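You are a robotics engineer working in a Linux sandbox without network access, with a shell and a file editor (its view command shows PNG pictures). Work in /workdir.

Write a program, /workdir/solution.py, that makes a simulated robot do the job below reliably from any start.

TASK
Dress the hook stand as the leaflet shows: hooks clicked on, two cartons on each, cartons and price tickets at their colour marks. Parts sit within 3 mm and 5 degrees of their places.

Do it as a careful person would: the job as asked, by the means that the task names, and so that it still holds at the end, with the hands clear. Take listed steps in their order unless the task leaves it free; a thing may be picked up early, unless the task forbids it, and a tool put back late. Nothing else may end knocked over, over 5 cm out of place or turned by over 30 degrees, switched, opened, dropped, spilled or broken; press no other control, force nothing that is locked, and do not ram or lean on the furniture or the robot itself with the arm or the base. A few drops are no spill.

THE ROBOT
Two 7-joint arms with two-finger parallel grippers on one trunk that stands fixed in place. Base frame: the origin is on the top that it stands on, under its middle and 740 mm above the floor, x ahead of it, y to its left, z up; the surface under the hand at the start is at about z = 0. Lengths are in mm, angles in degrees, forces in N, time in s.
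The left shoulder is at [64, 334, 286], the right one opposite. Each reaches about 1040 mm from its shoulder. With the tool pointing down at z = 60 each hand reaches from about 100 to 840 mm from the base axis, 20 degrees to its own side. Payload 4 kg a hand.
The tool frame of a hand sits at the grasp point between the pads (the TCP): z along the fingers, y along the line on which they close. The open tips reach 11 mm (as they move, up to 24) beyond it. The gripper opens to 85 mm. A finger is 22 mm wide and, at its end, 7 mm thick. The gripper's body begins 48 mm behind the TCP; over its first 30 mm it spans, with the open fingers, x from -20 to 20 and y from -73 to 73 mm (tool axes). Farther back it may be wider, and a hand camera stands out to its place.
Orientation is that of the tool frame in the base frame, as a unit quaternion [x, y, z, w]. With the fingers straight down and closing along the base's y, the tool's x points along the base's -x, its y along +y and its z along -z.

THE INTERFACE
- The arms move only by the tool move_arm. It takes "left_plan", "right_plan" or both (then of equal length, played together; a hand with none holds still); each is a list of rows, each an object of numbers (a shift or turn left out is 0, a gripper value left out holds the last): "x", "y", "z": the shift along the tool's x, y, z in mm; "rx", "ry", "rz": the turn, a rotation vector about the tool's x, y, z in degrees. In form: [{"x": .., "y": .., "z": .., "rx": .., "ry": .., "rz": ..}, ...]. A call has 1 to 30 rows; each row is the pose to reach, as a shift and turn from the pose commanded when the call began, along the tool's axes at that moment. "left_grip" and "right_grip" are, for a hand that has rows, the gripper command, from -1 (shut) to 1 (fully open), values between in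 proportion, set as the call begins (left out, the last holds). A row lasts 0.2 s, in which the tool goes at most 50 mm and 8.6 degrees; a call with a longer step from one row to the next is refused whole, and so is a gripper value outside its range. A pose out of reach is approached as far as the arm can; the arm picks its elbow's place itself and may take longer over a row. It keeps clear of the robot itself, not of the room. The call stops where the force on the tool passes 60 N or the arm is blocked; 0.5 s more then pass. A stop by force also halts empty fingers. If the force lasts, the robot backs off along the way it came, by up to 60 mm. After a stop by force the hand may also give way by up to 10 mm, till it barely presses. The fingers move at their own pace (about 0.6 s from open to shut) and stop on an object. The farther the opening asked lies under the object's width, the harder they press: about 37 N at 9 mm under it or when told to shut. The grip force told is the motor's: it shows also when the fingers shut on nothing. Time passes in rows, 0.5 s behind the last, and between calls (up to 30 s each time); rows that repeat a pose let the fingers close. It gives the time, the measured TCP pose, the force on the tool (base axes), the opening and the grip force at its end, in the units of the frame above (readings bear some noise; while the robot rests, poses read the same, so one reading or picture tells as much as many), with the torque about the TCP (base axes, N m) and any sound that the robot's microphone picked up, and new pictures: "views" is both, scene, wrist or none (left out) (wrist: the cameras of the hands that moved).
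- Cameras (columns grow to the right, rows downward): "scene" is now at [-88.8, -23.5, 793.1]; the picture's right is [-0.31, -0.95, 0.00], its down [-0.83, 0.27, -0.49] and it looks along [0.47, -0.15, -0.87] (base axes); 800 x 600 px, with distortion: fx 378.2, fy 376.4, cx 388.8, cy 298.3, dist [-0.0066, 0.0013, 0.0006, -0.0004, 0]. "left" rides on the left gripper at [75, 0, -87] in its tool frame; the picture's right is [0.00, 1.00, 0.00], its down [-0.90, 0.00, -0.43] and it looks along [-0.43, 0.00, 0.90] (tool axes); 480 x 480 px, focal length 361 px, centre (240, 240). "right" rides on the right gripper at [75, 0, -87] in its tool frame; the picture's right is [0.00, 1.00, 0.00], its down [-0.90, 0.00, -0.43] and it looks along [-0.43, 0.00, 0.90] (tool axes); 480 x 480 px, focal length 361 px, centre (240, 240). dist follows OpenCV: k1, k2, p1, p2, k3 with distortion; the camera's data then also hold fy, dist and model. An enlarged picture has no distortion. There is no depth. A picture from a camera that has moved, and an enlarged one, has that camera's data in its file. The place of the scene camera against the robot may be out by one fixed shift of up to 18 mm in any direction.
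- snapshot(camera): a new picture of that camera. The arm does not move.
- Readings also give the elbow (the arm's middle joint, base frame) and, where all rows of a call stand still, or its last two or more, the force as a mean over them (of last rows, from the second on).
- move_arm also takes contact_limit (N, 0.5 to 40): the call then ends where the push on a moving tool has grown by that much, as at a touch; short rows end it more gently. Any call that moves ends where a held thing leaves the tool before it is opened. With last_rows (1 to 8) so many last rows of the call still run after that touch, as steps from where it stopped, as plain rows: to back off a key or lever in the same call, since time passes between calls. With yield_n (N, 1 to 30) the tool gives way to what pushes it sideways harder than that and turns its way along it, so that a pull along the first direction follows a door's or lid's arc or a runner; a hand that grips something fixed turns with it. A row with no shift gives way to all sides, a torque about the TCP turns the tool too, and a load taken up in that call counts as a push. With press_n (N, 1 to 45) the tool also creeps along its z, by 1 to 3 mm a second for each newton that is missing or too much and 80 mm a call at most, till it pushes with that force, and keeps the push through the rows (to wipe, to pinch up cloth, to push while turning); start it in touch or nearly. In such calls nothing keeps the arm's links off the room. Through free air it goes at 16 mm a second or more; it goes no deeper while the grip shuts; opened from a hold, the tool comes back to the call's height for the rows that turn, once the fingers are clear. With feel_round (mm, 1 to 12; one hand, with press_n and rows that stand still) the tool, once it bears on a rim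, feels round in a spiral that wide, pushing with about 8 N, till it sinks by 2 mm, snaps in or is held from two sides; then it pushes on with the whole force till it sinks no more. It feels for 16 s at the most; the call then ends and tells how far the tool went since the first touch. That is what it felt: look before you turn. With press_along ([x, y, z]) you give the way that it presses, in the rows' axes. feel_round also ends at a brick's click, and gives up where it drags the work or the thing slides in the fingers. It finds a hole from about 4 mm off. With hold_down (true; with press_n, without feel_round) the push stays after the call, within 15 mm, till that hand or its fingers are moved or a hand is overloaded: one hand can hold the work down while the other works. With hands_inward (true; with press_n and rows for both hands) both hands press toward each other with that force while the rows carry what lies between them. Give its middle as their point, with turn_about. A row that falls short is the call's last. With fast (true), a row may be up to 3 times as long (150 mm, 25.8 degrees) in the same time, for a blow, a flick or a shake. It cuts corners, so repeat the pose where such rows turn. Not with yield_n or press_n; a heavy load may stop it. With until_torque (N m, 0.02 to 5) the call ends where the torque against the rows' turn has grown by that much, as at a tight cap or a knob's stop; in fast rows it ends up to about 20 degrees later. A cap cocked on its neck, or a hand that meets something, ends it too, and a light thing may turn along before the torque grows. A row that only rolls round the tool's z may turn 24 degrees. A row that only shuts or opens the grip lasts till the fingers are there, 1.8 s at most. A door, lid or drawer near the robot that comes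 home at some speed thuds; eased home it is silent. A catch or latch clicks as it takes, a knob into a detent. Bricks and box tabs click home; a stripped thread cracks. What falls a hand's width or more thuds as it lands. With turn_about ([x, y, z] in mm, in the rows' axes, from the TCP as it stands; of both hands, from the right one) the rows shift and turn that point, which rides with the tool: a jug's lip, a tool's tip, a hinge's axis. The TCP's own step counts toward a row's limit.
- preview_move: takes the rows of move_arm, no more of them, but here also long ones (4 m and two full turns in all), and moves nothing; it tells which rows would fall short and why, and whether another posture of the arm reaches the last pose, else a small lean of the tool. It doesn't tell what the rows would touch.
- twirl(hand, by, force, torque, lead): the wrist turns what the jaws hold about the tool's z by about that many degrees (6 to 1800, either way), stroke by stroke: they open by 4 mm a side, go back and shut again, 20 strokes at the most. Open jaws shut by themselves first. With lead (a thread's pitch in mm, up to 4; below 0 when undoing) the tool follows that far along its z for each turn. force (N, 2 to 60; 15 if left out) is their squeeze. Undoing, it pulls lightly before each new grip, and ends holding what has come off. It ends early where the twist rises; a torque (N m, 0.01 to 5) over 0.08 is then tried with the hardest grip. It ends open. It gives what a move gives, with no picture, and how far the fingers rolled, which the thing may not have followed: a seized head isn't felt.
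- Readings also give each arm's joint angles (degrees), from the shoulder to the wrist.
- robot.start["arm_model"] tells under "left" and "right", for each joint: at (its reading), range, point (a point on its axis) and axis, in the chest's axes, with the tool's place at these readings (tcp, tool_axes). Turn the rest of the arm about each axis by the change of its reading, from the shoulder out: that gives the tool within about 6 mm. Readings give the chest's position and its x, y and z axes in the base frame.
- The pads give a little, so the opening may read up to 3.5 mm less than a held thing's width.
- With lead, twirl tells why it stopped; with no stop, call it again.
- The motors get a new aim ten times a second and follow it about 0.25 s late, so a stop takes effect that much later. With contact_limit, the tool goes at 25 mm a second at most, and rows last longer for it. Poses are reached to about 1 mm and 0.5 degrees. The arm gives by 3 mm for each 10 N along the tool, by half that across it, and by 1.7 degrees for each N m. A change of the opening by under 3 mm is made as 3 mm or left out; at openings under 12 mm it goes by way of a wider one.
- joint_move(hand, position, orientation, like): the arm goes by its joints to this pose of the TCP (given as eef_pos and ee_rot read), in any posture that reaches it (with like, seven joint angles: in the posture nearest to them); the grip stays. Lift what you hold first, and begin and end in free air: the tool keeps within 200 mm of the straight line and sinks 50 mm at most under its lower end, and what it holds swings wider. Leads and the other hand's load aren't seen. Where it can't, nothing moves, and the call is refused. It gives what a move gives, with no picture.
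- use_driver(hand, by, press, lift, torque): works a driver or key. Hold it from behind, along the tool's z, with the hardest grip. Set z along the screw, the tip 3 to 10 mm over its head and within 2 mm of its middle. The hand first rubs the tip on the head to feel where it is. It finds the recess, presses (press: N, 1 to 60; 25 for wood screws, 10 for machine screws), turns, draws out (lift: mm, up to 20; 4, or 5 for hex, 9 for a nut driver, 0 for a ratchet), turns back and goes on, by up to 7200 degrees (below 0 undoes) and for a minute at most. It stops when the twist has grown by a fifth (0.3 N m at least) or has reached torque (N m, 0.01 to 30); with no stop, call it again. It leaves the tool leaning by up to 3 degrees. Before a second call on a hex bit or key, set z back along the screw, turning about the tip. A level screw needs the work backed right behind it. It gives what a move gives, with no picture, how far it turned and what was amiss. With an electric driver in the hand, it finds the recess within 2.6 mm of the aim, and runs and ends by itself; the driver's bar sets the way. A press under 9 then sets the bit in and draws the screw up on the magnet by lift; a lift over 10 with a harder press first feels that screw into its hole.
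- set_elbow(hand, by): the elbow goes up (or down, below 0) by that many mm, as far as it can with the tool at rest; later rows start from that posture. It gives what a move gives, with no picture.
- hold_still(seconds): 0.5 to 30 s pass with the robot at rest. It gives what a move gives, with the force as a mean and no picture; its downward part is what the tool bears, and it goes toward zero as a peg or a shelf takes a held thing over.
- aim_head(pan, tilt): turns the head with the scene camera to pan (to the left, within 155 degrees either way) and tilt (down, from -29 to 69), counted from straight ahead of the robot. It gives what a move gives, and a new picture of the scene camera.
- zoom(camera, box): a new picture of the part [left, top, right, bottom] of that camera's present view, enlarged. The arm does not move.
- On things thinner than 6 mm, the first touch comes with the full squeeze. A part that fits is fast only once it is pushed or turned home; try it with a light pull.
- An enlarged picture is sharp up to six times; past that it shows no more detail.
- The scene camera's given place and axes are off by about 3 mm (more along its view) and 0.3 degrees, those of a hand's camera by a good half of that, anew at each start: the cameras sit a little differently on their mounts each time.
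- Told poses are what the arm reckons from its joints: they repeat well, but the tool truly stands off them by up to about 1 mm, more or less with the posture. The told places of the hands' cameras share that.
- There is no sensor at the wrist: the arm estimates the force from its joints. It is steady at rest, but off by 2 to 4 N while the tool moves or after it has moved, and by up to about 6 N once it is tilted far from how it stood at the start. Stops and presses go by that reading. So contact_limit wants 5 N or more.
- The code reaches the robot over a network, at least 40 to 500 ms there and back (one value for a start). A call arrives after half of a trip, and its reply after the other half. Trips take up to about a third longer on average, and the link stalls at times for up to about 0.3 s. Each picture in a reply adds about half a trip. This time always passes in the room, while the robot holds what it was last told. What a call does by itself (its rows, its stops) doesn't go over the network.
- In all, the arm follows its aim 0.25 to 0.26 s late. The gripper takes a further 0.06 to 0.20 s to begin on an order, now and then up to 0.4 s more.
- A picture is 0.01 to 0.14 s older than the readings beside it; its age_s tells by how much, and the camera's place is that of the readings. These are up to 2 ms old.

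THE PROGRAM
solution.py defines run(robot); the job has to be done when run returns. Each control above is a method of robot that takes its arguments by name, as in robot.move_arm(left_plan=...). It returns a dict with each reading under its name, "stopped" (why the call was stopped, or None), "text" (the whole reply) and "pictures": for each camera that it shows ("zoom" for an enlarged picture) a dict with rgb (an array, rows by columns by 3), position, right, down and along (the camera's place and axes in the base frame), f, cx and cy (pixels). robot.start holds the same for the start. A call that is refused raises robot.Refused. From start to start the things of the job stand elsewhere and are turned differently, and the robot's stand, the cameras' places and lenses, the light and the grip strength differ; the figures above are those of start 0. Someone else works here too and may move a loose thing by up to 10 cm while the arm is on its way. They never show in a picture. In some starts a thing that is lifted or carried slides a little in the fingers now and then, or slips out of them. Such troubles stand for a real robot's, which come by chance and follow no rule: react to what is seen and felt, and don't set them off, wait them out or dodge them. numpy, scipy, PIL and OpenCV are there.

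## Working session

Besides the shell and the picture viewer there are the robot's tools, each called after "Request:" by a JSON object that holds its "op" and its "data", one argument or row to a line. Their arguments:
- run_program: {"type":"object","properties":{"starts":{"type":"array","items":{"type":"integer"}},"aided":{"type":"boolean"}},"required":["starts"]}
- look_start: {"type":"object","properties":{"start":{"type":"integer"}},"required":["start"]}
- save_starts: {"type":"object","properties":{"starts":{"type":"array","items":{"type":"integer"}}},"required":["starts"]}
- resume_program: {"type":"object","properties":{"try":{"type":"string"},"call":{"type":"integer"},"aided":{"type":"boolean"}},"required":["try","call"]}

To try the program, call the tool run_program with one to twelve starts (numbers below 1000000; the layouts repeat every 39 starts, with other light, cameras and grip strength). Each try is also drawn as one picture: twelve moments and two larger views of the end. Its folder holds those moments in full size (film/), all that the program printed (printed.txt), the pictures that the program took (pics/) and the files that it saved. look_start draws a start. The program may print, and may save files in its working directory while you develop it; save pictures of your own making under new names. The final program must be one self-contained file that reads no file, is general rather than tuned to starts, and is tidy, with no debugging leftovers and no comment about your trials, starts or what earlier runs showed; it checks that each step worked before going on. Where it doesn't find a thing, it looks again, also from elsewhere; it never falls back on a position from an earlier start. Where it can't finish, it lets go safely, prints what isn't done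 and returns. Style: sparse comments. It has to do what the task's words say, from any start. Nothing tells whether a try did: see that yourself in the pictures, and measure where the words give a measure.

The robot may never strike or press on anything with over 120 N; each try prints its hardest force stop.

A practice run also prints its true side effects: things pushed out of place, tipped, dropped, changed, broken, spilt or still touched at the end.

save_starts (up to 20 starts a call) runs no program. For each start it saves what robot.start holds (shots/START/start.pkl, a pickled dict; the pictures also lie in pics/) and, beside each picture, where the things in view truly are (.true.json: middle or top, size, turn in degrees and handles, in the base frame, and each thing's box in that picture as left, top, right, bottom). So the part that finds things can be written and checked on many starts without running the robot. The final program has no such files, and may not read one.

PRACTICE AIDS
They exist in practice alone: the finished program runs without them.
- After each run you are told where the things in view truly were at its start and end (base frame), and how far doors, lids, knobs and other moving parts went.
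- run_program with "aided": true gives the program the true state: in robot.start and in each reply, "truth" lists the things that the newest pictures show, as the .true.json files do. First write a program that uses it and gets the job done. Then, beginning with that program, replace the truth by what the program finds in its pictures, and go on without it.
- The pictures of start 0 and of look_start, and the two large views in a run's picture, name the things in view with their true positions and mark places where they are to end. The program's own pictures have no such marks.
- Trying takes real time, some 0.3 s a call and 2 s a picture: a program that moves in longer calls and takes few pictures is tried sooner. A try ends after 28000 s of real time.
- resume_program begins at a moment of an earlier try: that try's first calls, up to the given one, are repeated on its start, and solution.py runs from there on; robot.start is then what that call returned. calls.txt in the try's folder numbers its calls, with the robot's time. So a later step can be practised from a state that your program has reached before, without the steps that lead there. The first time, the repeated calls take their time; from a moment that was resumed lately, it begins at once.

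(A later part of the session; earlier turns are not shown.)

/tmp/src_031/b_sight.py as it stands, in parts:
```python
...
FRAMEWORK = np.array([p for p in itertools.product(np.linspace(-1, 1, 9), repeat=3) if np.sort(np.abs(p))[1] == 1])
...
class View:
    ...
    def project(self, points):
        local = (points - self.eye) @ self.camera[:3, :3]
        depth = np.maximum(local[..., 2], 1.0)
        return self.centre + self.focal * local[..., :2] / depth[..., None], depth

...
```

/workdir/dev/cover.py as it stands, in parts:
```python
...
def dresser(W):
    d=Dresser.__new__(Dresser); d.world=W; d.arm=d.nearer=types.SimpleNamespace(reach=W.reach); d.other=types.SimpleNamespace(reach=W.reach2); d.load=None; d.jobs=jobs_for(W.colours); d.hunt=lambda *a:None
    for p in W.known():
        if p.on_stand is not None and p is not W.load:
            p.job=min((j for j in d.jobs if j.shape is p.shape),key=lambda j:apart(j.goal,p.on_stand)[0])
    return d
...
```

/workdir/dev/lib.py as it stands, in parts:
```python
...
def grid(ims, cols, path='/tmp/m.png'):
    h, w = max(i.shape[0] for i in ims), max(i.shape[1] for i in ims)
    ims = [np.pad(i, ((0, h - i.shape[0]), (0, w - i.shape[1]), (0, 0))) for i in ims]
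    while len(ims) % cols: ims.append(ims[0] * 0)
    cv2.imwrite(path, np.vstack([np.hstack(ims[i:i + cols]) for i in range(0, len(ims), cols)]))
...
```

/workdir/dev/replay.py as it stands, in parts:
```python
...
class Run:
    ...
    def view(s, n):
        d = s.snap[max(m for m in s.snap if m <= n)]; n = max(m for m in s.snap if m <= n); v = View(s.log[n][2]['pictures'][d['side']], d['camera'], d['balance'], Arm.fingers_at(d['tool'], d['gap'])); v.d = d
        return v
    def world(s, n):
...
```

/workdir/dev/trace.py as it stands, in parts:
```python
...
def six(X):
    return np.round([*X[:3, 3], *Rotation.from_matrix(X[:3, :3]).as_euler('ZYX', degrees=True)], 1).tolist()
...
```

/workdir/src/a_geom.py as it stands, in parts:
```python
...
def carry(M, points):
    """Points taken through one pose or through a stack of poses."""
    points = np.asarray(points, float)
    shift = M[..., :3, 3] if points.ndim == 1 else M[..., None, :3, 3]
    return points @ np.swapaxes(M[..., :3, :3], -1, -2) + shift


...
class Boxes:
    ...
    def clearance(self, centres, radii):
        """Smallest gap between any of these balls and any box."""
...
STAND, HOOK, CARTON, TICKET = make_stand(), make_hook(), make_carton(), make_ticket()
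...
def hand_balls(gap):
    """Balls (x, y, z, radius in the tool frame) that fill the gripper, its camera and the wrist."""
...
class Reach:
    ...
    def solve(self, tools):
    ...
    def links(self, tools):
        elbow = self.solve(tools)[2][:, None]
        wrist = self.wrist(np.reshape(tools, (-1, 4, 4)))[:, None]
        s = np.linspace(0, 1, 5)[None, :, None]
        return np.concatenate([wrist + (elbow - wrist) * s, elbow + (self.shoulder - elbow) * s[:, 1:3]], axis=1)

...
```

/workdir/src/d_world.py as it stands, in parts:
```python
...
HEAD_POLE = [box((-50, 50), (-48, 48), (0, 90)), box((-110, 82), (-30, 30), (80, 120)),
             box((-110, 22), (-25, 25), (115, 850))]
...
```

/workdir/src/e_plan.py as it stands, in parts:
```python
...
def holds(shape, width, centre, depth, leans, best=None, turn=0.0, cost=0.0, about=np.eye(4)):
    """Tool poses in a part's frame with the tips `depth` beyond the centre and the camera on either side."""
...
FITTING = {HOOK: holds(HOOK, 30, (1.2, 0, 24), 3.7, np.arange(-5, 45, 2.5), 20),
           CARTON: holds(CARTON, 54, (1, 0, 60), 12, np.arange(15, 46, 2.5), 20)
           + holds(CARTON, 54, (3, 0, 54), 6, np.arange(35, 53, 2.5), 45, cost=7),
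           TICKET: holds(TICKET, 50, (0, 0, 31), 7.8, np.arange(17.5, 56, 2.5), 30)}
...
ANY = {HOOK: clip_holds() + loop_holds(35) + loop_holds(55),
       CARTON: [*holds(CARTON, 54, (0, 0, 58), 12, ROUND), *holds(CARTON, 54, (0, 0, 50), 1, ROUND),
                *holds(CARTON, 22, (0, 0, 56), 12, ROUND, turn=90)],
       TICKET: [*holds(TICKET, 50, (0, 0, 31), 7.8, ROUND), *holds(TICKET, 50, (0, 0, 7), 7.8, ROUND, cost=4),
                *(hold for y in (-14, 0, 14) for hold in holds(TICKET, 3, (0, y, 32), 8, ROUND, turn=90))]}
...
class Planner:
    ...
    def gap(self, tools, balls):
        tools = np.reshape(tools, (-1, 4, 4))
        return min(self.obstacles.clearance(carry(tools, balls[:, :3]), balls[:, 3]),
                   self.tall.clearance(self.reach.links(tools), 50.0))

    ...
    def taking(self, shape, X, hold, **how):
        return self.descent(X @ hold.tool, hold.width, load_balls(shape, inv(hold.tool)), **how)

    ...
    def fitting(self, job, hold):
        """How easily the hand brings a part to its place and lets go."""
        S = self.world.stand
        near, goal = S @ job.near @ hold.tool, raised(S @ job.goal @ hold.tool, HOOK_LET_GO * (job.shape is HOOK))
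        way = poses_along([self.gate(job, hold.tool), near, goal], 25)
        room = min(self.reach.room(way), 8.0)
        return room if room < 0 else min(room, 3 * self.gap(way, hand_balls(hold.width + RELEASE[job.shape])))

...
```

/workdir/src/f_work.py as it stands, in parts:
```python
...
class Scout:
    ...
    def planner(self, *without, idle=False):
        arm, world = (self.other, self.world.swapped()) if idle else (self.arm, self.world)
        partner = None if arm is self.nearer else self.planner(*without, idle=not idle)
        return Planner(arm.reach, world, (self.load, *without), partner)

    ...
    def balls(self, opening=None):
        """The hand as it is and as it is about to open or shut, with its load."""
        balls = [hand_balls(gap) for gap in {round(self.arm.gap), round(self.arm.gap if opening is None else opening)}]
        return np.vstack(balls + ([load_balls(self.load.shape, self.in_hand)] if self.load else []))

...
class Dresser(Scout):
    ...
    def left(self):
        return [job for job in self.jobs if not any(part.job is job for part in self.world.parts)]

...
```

View /tmp/m.png

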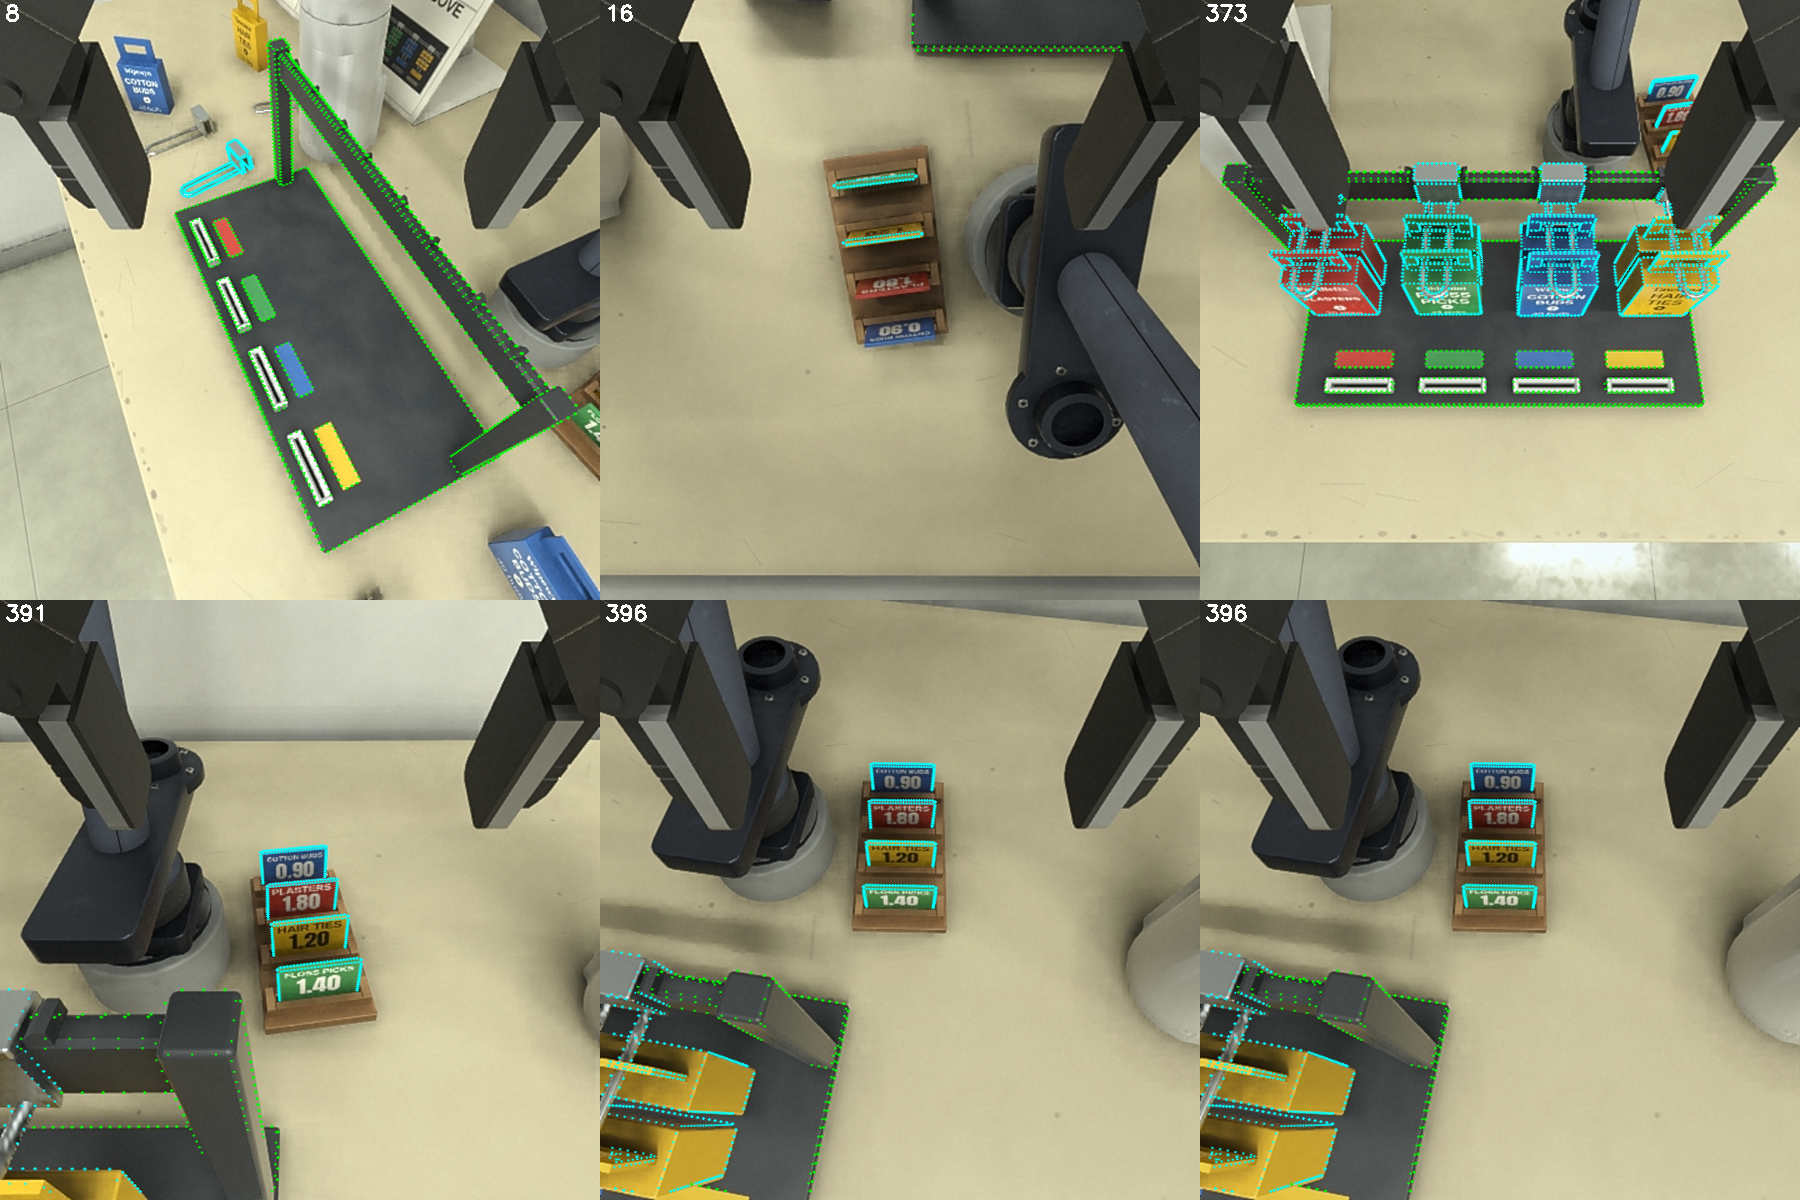

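```bash
cd /workdir && export OMP_NUM_THREADS=1 && cat > /tmp/t26.py <<'EOF'
import sys,time; sys.path.insert(0,'/workdir/dev')
from cover import *
r=Run('031_start26')
W=r.world(374); d=dresser(W)
print('stand',six(W.stand),'top',W.top, 'strangers',len(W.strangers), W.reach2.shoulder)
for job in d.left():
    p=[q for q in W.parts if q.shape is job.shape and q.paint==job.paint][0]
    print('==',job.name)
    for idle in (False,True):
        pl=d.planner(p,idle=idle)
        rows=[]
        for hold in ANY[TICKET]:
            if (p.X@hold.tool)[2,2]>-.3: continue
            t=p.X@hold.tool
            room=pl.reach.room(t); gap=pl.gap(t,hand_balls(hold.width+10)); 
            if room>-3 and gap>-3:
                rows.append((round(pl.taking(TICKET,p.X,hold).ease,1),round(room,1),round(gap,1),hold.width,six(hold.tool)[3:]))
        rows.sort(key=lambda r:-r[0])
        print(idle,len(rows),rows[:5])
        print('  fitting',[round(pl.fitting(job,h),1) for h in FITTING[TICKET][::4]])
EOF
python3 /tmp/t26.py
```

```text
stand [155.1, -98.6, -0.2, 0.2, 0.0, 0.0] top (array([-350., -790.]), array([410., 590.])) strangers 24 [ 60.1 329.8 285.7]
== red ticket
False 28 [(1.8, 4.3, 2.1, 50, [-180.0, -64.0, -180.0]), (1.4, 4.9, 1.6, 50, [-180.0, -60.0, -180.0]), (0.9, 5.6, 1.0, 50, [-180.0, -56.0, -180.0]), (0.5, 6.4, 0.5, 50, [-180.0, -52.0, -180.0]), (0.1, 7.4, 0.1, 50, [-180.0, -48.0, -180.0])]
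  fitting [8.0, 8.0, 8.0, 8.0, 8.0, 8.0, 8.0, 8.0]
True 11 [(4.7, 3.7, 9.1, 3, [90.0, -4.0, 180.0]), (3.3, 2.3, 14.3, 3, [90.0, -4.0, 180.0]), (1.4, 0.4, 6.8, 3, [90.0, 0.0, 180.0]), (0.6, 1.7, 0.6, 3, [90.0, -8.0, 180.0]), (-2.7, 3.1, 2.1, 50, [-180.0, -64.0, -180.0])]
  fitting [8.0, 8.0, 8.0, 5.0, -2.0, -9.6, -20.4, -24.1]
== green ticket
False 22 [(8.0, 15.5, 9.3, 50, [-180.0, -24.0, -180.0]), (5.4, 17.8, 7.3, 50, [-180.0, -20.0, -180.0]), (4.9, 16.7, -1.0, 50, [-180.0, -20.0, -180.0]), (4.7, 20.4, 5.3, 50, [-180.0, -16.0, -180.0]), (3.7, 14.4, -1.4, 50, [-180.0, -24.0, -180.0])]
  fitting [8.0, 8.0, 8.0, 8.0, 8.0, 8.0, 8.0, 8.0]
True 13 [(1.7, 3.4, 1.7, 3, [-90.0, 8.0, 180.0]), (-inf, 2.9, -2.2, 50, [0.0, -20.0, 180.0]), (-inf, 7.2, -2.2, 50, [-180.0, 20.0, -180.0]), (-inf, 2.7, -0.9, 50, [0.0, -16.0, 180.0]), (-inf, 2.7, -0.9, 50, [-180.0, 16.0, -180.0])]
  fitting [8.0, 8.0, 8.0, 8.0, 8.0, 8.0, 3.9, -1.7]
== blue ticket
False 0 []
  fitting [8.0, 8.0, 8.0, 8.0, 8.0, 8.0, 8.0, 8.0]
True 8 [(6.4, 5.4, 13.3, 3, [90.0, -4.0, 180.0]), (2.4, 1.4, 12.6, 3, [90.0, 0.0, 180.0]), (1.2, 6.7, 1.2, 3, [90.0, -4.0, 180.0]), (1.0, 0.0, 13.7, 3, [90.0, 0.0, 180.0]), (-inf, 9.3, -2.2, 50, [0.0, -8.0, 180.0])]
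  fitting [8.0, 8.0, 8.0, 8.0, 8.0, 8.0, 8.0, 6.5]
== yellow ticket
False 8 [(-inf, 22.5, -3.0, 50, [0.0, 12.0, 180.0]), (-inf, 22.5, -3.0, 50, [-180.0, -12.0, -180.0]), (-inf, 24.3, -2.9, 50, [0.0, 16.0, 180.0]), (-inf, 23.4, -2.9, 50, [-180.0, -16.0, -180.0]), (-inf, 26.7, -2.7, 50, [0.0, 20.0, 180.0])]
  fitting [8.0, 8.0, 8.0, 8.0, 8.0, 8.0, 8.0, 7.9]
True 3 [(0.4, -0.6, 7.7, 3, [90.0, 0.0, 180.0]), (-inf, -2.1, 8.1, 3, [90.0, -4.0, 180.0]), (-inf, -2.0, 11.6, 3, [90.0, -4.0, 180.0])]
  fitting [8.0, 8.0, 8.0, 8.0, 8.0, 8.0, 8.0, 8.0]
```

```bash
cd /workdir && export OMP_NUM_THREADS=1 && cat > /tmp/t26.py <<'EOF'
import sys,time; sys.path.insert(0,'/workdir/dev')
from cover import *
r=Run('031_start26')
W=r.world(374); d=dresser(W)
print(r.log[0][2]['arm_model']['left']['range'], W.reach2.upper, W.reach2.fore, W.reach2.hand)
def why(pl,t,balls):
    out=[]
    c=carry(t,balls[:,:3])
    for i,b in enumerate(pl.obstacles):
        g=Boxes([b]).clearance(c,balls[:,3])
        if g<3: out.append((round(g,1),b[0][:3,3].round().tolist()))
    g=pl.tall.clearance(pl.reach.links(t[None]),50.)
    return sorted(out)[:2], round(g)
for paint in sys.argv[1:]:
  p=[q for q in W.parts if q.shape is TICKET and q.paint==paint][0]
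  for idle in (False,True):
    pl=d.planner(p,idle=idle)
    print(paint,'idle',idle)
    for hold in holds(TICKET, 50, (0, 0, 31), 7.8, np.arange(-60,61,10)):
        t=p.X@hold.tool
        q,room,_=pl.reach.solve(t)
        print(six(hold.tool)[3:5], q[0].round().tolist(), room.round(1), why(pl,t,hand_balls(60)))
EOF
python3 /tmp/t26.py yellow
```

```text
[[-175.0, 175.0], [-126.0, 126.0], [-175.0, 175.0], [2.0, 145.0], [-175.0, 175.0], [-117.0, 117.0], [-175.0, 175.0]] 420.828860702305 314.4023536807573 309.5000161550884
yellow idle False
[0.0, -60.0] [128.0, 64.0, 0.0, 85.0, 46.0, 80.0, -155.0] [5.3] ([(-7.7, [0.0, 0.0, 45.0])], 12)
[-180.0, 60.0] [128.0, 64.0, 0.0, 85.0, 46.0, 80.0, 25.0] [22.2] ([(-7.7, [0.0, 0.0, 45.0])], 12)
[0.0, -50.0] [125.0, 57.0, 0.0, 91.0, 43.0, 71.0, -152.0] [6.9] ([(-7.8, [0.0, 0.0, 45.0])], -14)
[-180.0, 50.0] [125.0, 57.0, 0.0, 91.0, 43.0, 71.0, 28.0] [25.1] ([(-7.8, [0.0, 0.0, 45.0])], -14)
[0.0, -40.0] [121.0, 51.0, 0.0, 96.0, 40.0, 61.0, -147.0] [9.3] ([(-7.5, [0.0, 0.0, 45.0])], -29)
[-180.0, 40.0] [121.0, 51.0, 0.0, 96.0, 40.0, 61.0, 33.0] [29.] ([(-7.5, [0.0, 0.0, 45.0])], -29)
[0.0, -30.0] [116.0, 46.0, 0.0, 100.0, 35.0, 52.0, -140.0] [12.9] ([(-5.8, [0.0, 0.0, 45.0])], -55)
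[-180.0, 30.0] [116.0, 46.0, 0.0, 100.0, 35.0, 52.0, 40.0] [33.8] ([(-5.8, [0.0, 0.0, 45.0])], -55)
[0.0, -20.0] [110.0, 42.0, 0.0, 103.0, 28.0, 44.0, -130.0] [18.2] ([(-4.4, [0.0, 0.0, 45.0])], -58)
[-180.0, 20.0] [110.0, 42.0, 0.0, 103.0, 28.0, 44.0, 50.0] [30.3] ([(-4.4, [0.0, 0.0, 45.0])], -58)
[0.0, -10.0] [104.0, 39.0, 0.0, 106.0, 16.0, 38.0, -114.0] [23.9] ([(-3.8, [0.0, 0.0, 45.0])], -60)
[-180.0, 10.0] [104.0, 39.0, 0.0, 106.0, 16.0, 38.0, 66.0] [23.9] ([(-3.8, [0.0, 0.0, 45.0])], -60)
[0.0, 0.0] [97.0, 38.0, 0.0, 107.0, -0.0, 35.0, -94.0] [20.6] ([(-3.5, [0.0, 0.0, 45.0])], -51)
[-180.0, 0.0] [97.0, 38.0, 0.0, 107.0, -0.0, 35.0, 86.0] [20.6] ([(-3.5, [0.0, 0.0, 45.0])], -51)
[0.0, 10.0] [89.0, 38.0, 0.0, 107.0, -18.0, 36.0, -72.0] [21.7] ([(-3.0, [0.0, 0.0, 45.0])], -8)
[-180.0, -10.0] [89.0, 38.0, 0.0, 107.0, -18.0, 36.0, 108.0] [21.7] ([(-3.0, [0.0, 0.0, 45.0])], -8)
[0.0, 20.0] [82.0, 41.0, 0.0, 106.0, -32.0, 41.0, -54.0] [26.7] ([(-2.7, [0.0, 0.0, 45.0])], 31)
[-180.0, -20.0] [82.0, 41.0, 0.0, 106.0, -32.0, 41.0, 126.0] [20.] ([(-2.7, [0.0, 0.0, 45.0])], 31)
[0.0, 30.0] [76.0, 44.0, 0.0, 104.0, -41.0, 48.0, -41.0] [34.] ([(-10.6, [155.0, 81.0, 95.0]), (-4.5, [155.0, -99.0, 162.0])], 60)
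[-180.0, -30.0] [76.0, 44.0, 0.0, 104.0, -41.0, 48.0, 139.0] [13.5] ([(-2.8, [0.0, 0.0, 45.0])], 60)
[0.0, 40.0] [71.0, 49.0, 0.0, 101.0, -46.0, 56.0, -32.0] [41.7] ([(-21.9, [155.0, 81.0, 95.0]), (-2.9, [0.0, 0.0, 45.0])], 60)
[-180.0, -40.0] [71.0, 49.0, 0.0, 101.0, -46.0, 56.0, 148.0] [9.1] ([(-11.7, [155.0, 81.0, 95.0]), (-2.9, [0.0, 0.0, 45.0])], 60)
[0.0, 50.0] [66.0, 55.0, 0.0, 98.0, -50.0, 65.0, -26.0] [39.8] ([(-15.2, [155.0, 81.0, 95.0]), (-1.7, [0.0, 0.0, 45.0])], 60)
[-180.0, -50.0] [66.0, 55.0, 0.0, 98.0, -50.0, 65.0, 154.0] [6.1] ([(-15.2, [155.0, 81.0, 95.0]), (-1.7, [0.0, 0.0, 45.0])], 60)
[0.0, 60.0] [63.0, 62.0, 0.0, 93.0, -52.0, 74.0, -22.0] [37.5] ([(-15.2, [155.0, 81.0, 95.0]), (-0.5, [0.0, 0.0, 45.0])], 60)
[-180.0, -60.0] [63.0, 62.0, 0.0, 93.0, -52.0, 74.0, 158.0] [4.] ([(-15.2, [155.0, 81.0, 95.0]), (-0.5, [0.0, 0.0, 45.0])], 60)
yellow idle True
[0.0, -60.0] [145.0, 58.0, 0.0, 113.0, 30.0, 68.0, -174.0] [-4.] ([(-7.7, [0.0, 0.0, 45.0])], 30)
[-180.0, 60.0] [145.0, 58.0, 0.0, 113.0, 30.0, 68.0, 6.0] [5.4] ([(-7.7, [0.0, 0.0, 45.0])], 30)
[0.0, -50.0] [142.0, 50.0, 0.0, 120.0, 31.0, 58.0, -172.0] [-3.2] ([(-7.8, [0.0, 0.0, 45.0])], 60)
[-180.0, 50.0] [142.0, 50.0, 0.0, 120.0, 31.0, 58.0, 8.0] [8.1] ([(-7.8, [0.0, 0.0, 45.0])], 60)
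[0.0, -40.0] [138.0, 43.0, 0.0, 126.0, 32.0, 49.0, -170.0] [-1.9] ([(-7.5, [0.0, 0.0, 45.0])], 60)
[-180.0, 40.0] [138.0, 43.0, 0.0, 126.0, 32.0, 49.0, 10.0] [12.] ([(-7.5, [0.0, 0.0, 45.0])], 60)
[0.0, -30.0] [133.0, 36.0, 0.0, 132.0, 33.0, 39.0, -166.0] [0.2] ([(-5.8, [0.0, 0.0, 45.0])], 35)
[-180.0, 30.0] [133.0, 36.0, 0.0, 132.0, 33.0, 39.0, 14.0] [17.5] ([(-5.8, [0.0, 0.0, 45.0])], 35)
[0.0, -20.0] [125.0, 30.0, 0.0, 137.0, 33.0, 29.0, -158.0] [3.8] ([(-4.4, [0.0, 0.0, 45.0])], 26)
[-180.0, 20.0] [125.0, 30.0, 0.0, 137.0, 33.0, 29.0, 22.0] [14.] ([(-4.4, [0.0, 0.0, 45.0])], 26)
[0.0, -10.0] [115.0, 26.0, 0.0, 142.0, 27.0, 19.0, -143.0] [2.6] ([(-3.8, [0.0, 0.0, 45.0])], 29)
[-180.0, 10.0] [115.0, 26.0, 0.0, 142.0, 27.0, 19.0, 37.0] [2.6] ([(-3.8, [0.0, 0.0, 45.0])], 29)
[0.0, 0.0] [103.0, 24.0, 0.0, 145.0, -2.0, 11.0, -103.0] [-5.7] ([(-3.5, [0.0, 0.0, 45.0])], 31)
[-180.0, 0.0] [103.0, 24.0, 0.0, 145.0, -2.0, 11.0, 77.0] [-5.7] ([(-3.5, [0.0, 0.0, 45.0])], 31)
[0.0, 10.0] [88.0, 25.0, 0.0, 147.0, -50.0, 13.0, -41.0] [-9.9] ([(-3.0, [0.0, 0.0, 45.0])], 44)
[-180.0, -10.0] [88.0, 25.0, 0.0, 147.0, -50.0, 13.0, 139.0] [-9.9] ([(-3.0, [0.0, 0.0, 45.0])], 44)
[0.0, 20.0] [75.0, 29.0, 0.0, 147.0, -64.0, 22.0, -14.0] [-9.3] ([(-2.7, [0.0, 0.0, 45.0])], 60)
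[-180.0, -20.0] [75.0, 29.0, 0.0, 147.0, -64.0, 22.0, 166.0] [-9.3] ([(-2.7, [0.0, 0.0, 45.0])], 60)
[0.0, 30.0] [63.0, 35.0, 0.0, 145.0, -63.0, 31.0, -3.0] [-3.9] ([(-10.6, [155.0, 81.0, 95.0]), (-4.5, [155.0, -99.0, 162.0])], 60)
[-180.0, -30.0] [63.0, 35.0, 0.0, 145.0, -63.0, 31.0, 177.0] [-5.7] ([(-2.8, [0.0, 0.0, 45.0])], 60)
[0.0, 40.0] [54.0, 42.0, 0.0, 141.0, -58.0, 39.0, 3.0] [5.3] ([(-21.9, [155.0, 81.0, 95.0]), (-2.9, [0.0, 0.0, 45.0])], 60)
[-180.0, -40.0] [54.0, 42.0, 0.0, 141.0, -58.0, 39.0, -177.0] [-5.7] ([(-11.7, [155.0, 81.0, 95.0]), (-2.9, [0.0, 0.0, 45.0])], 60)
[0.0, 50.0] [47.0, 50.0, 0.0, 136.0, -53.0, 47.0, 5.0] [17.4] ([(-15.2, [155.0, 81.0, 95.0]), (-1.7, [0.0, 0.0, 45.0])], 60)
[-180.0, -50.0] [47.0, 50.0, 0.0, 136.0, -53.0, 47.0, -175.0] [-4.4] ([(-15.2, [155.0, 81.0, 95.0]), (-1.7, [0.0, 0.0, 45.0])], 60)
[0.0, 60.0] [43.0, 58.0, 0.0, 130.0, -49.0, 55.0, 6.0] [31.3] ([(-15.2, [155.0, 81.0, 95.0]), (-0.5, [0.0, 0.0, 45.0])], 60)
[-180.0, -60.0] [43.0, 58.0, 0.0, 130.0, -49.0, 55.0, -174.0] [-3.8] ([(-15.2, [155.0, 81.0, 95.0]), (-0.5, [0.0, 0.0, 45.0])], 60)
```

```bash
cd /workdir && export OMP_NUM_THREADS=1 && cat > /tmp/pole.py <<'EOF'
import sys,time; sys.path.insert(0,'/workdir/dev')
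from replay import *
r=Run('031_start26')
ims=[]
print(sorted(n for n in r.snap if n>370 or n<25))
for n in [int(a) for a in sys.argv[1:]]:
    v=r.view(n); k=3
    im=cv2.resize(v.rgb.astype(np.uint8),None,fx=k,fy=k,interpolation=cv2.INTER_CUBIC)
    im=np.uint8(255*(im/255.)**.6)
    for rad,z,c in ((48,0,(255,0,0)),(48,50,(0,255,0)),(48,90,(0,0,255))):
        P=np.array([[rad*np.cos(a),rad*np.sin(a),z] for a in np.linspace(0,6.28,60)])
        for u in v.project(P)[0]: cv2.circle(im,tuple(np.int32(u*k)),1,c,-1)
    for F,h in HEAD_POLE[1:]:
        for u in v.project(carry(F,FRAMEWORK*h))[0]: cv2.circle(im,tuple(np.int32(np.clip(u*k,-9999,9999))),2,(255,255,0),-1)
    c=np.int32(v.project(np.array([0,0,60.]))[0]*k).clip(300,1140)
    ims.append(im[c[1]-300:c[1]+300,c[0]-300:c[0]+300][::-1,::-1].copy())
grid(ims,3)
EOF
python3 /tmp/pole.py 16 373 391 396 384 387
```

```text
[3, 6, 8, 10, 12, 16, 373, 375, 378, 381, 389, 391, 393, 396]
```

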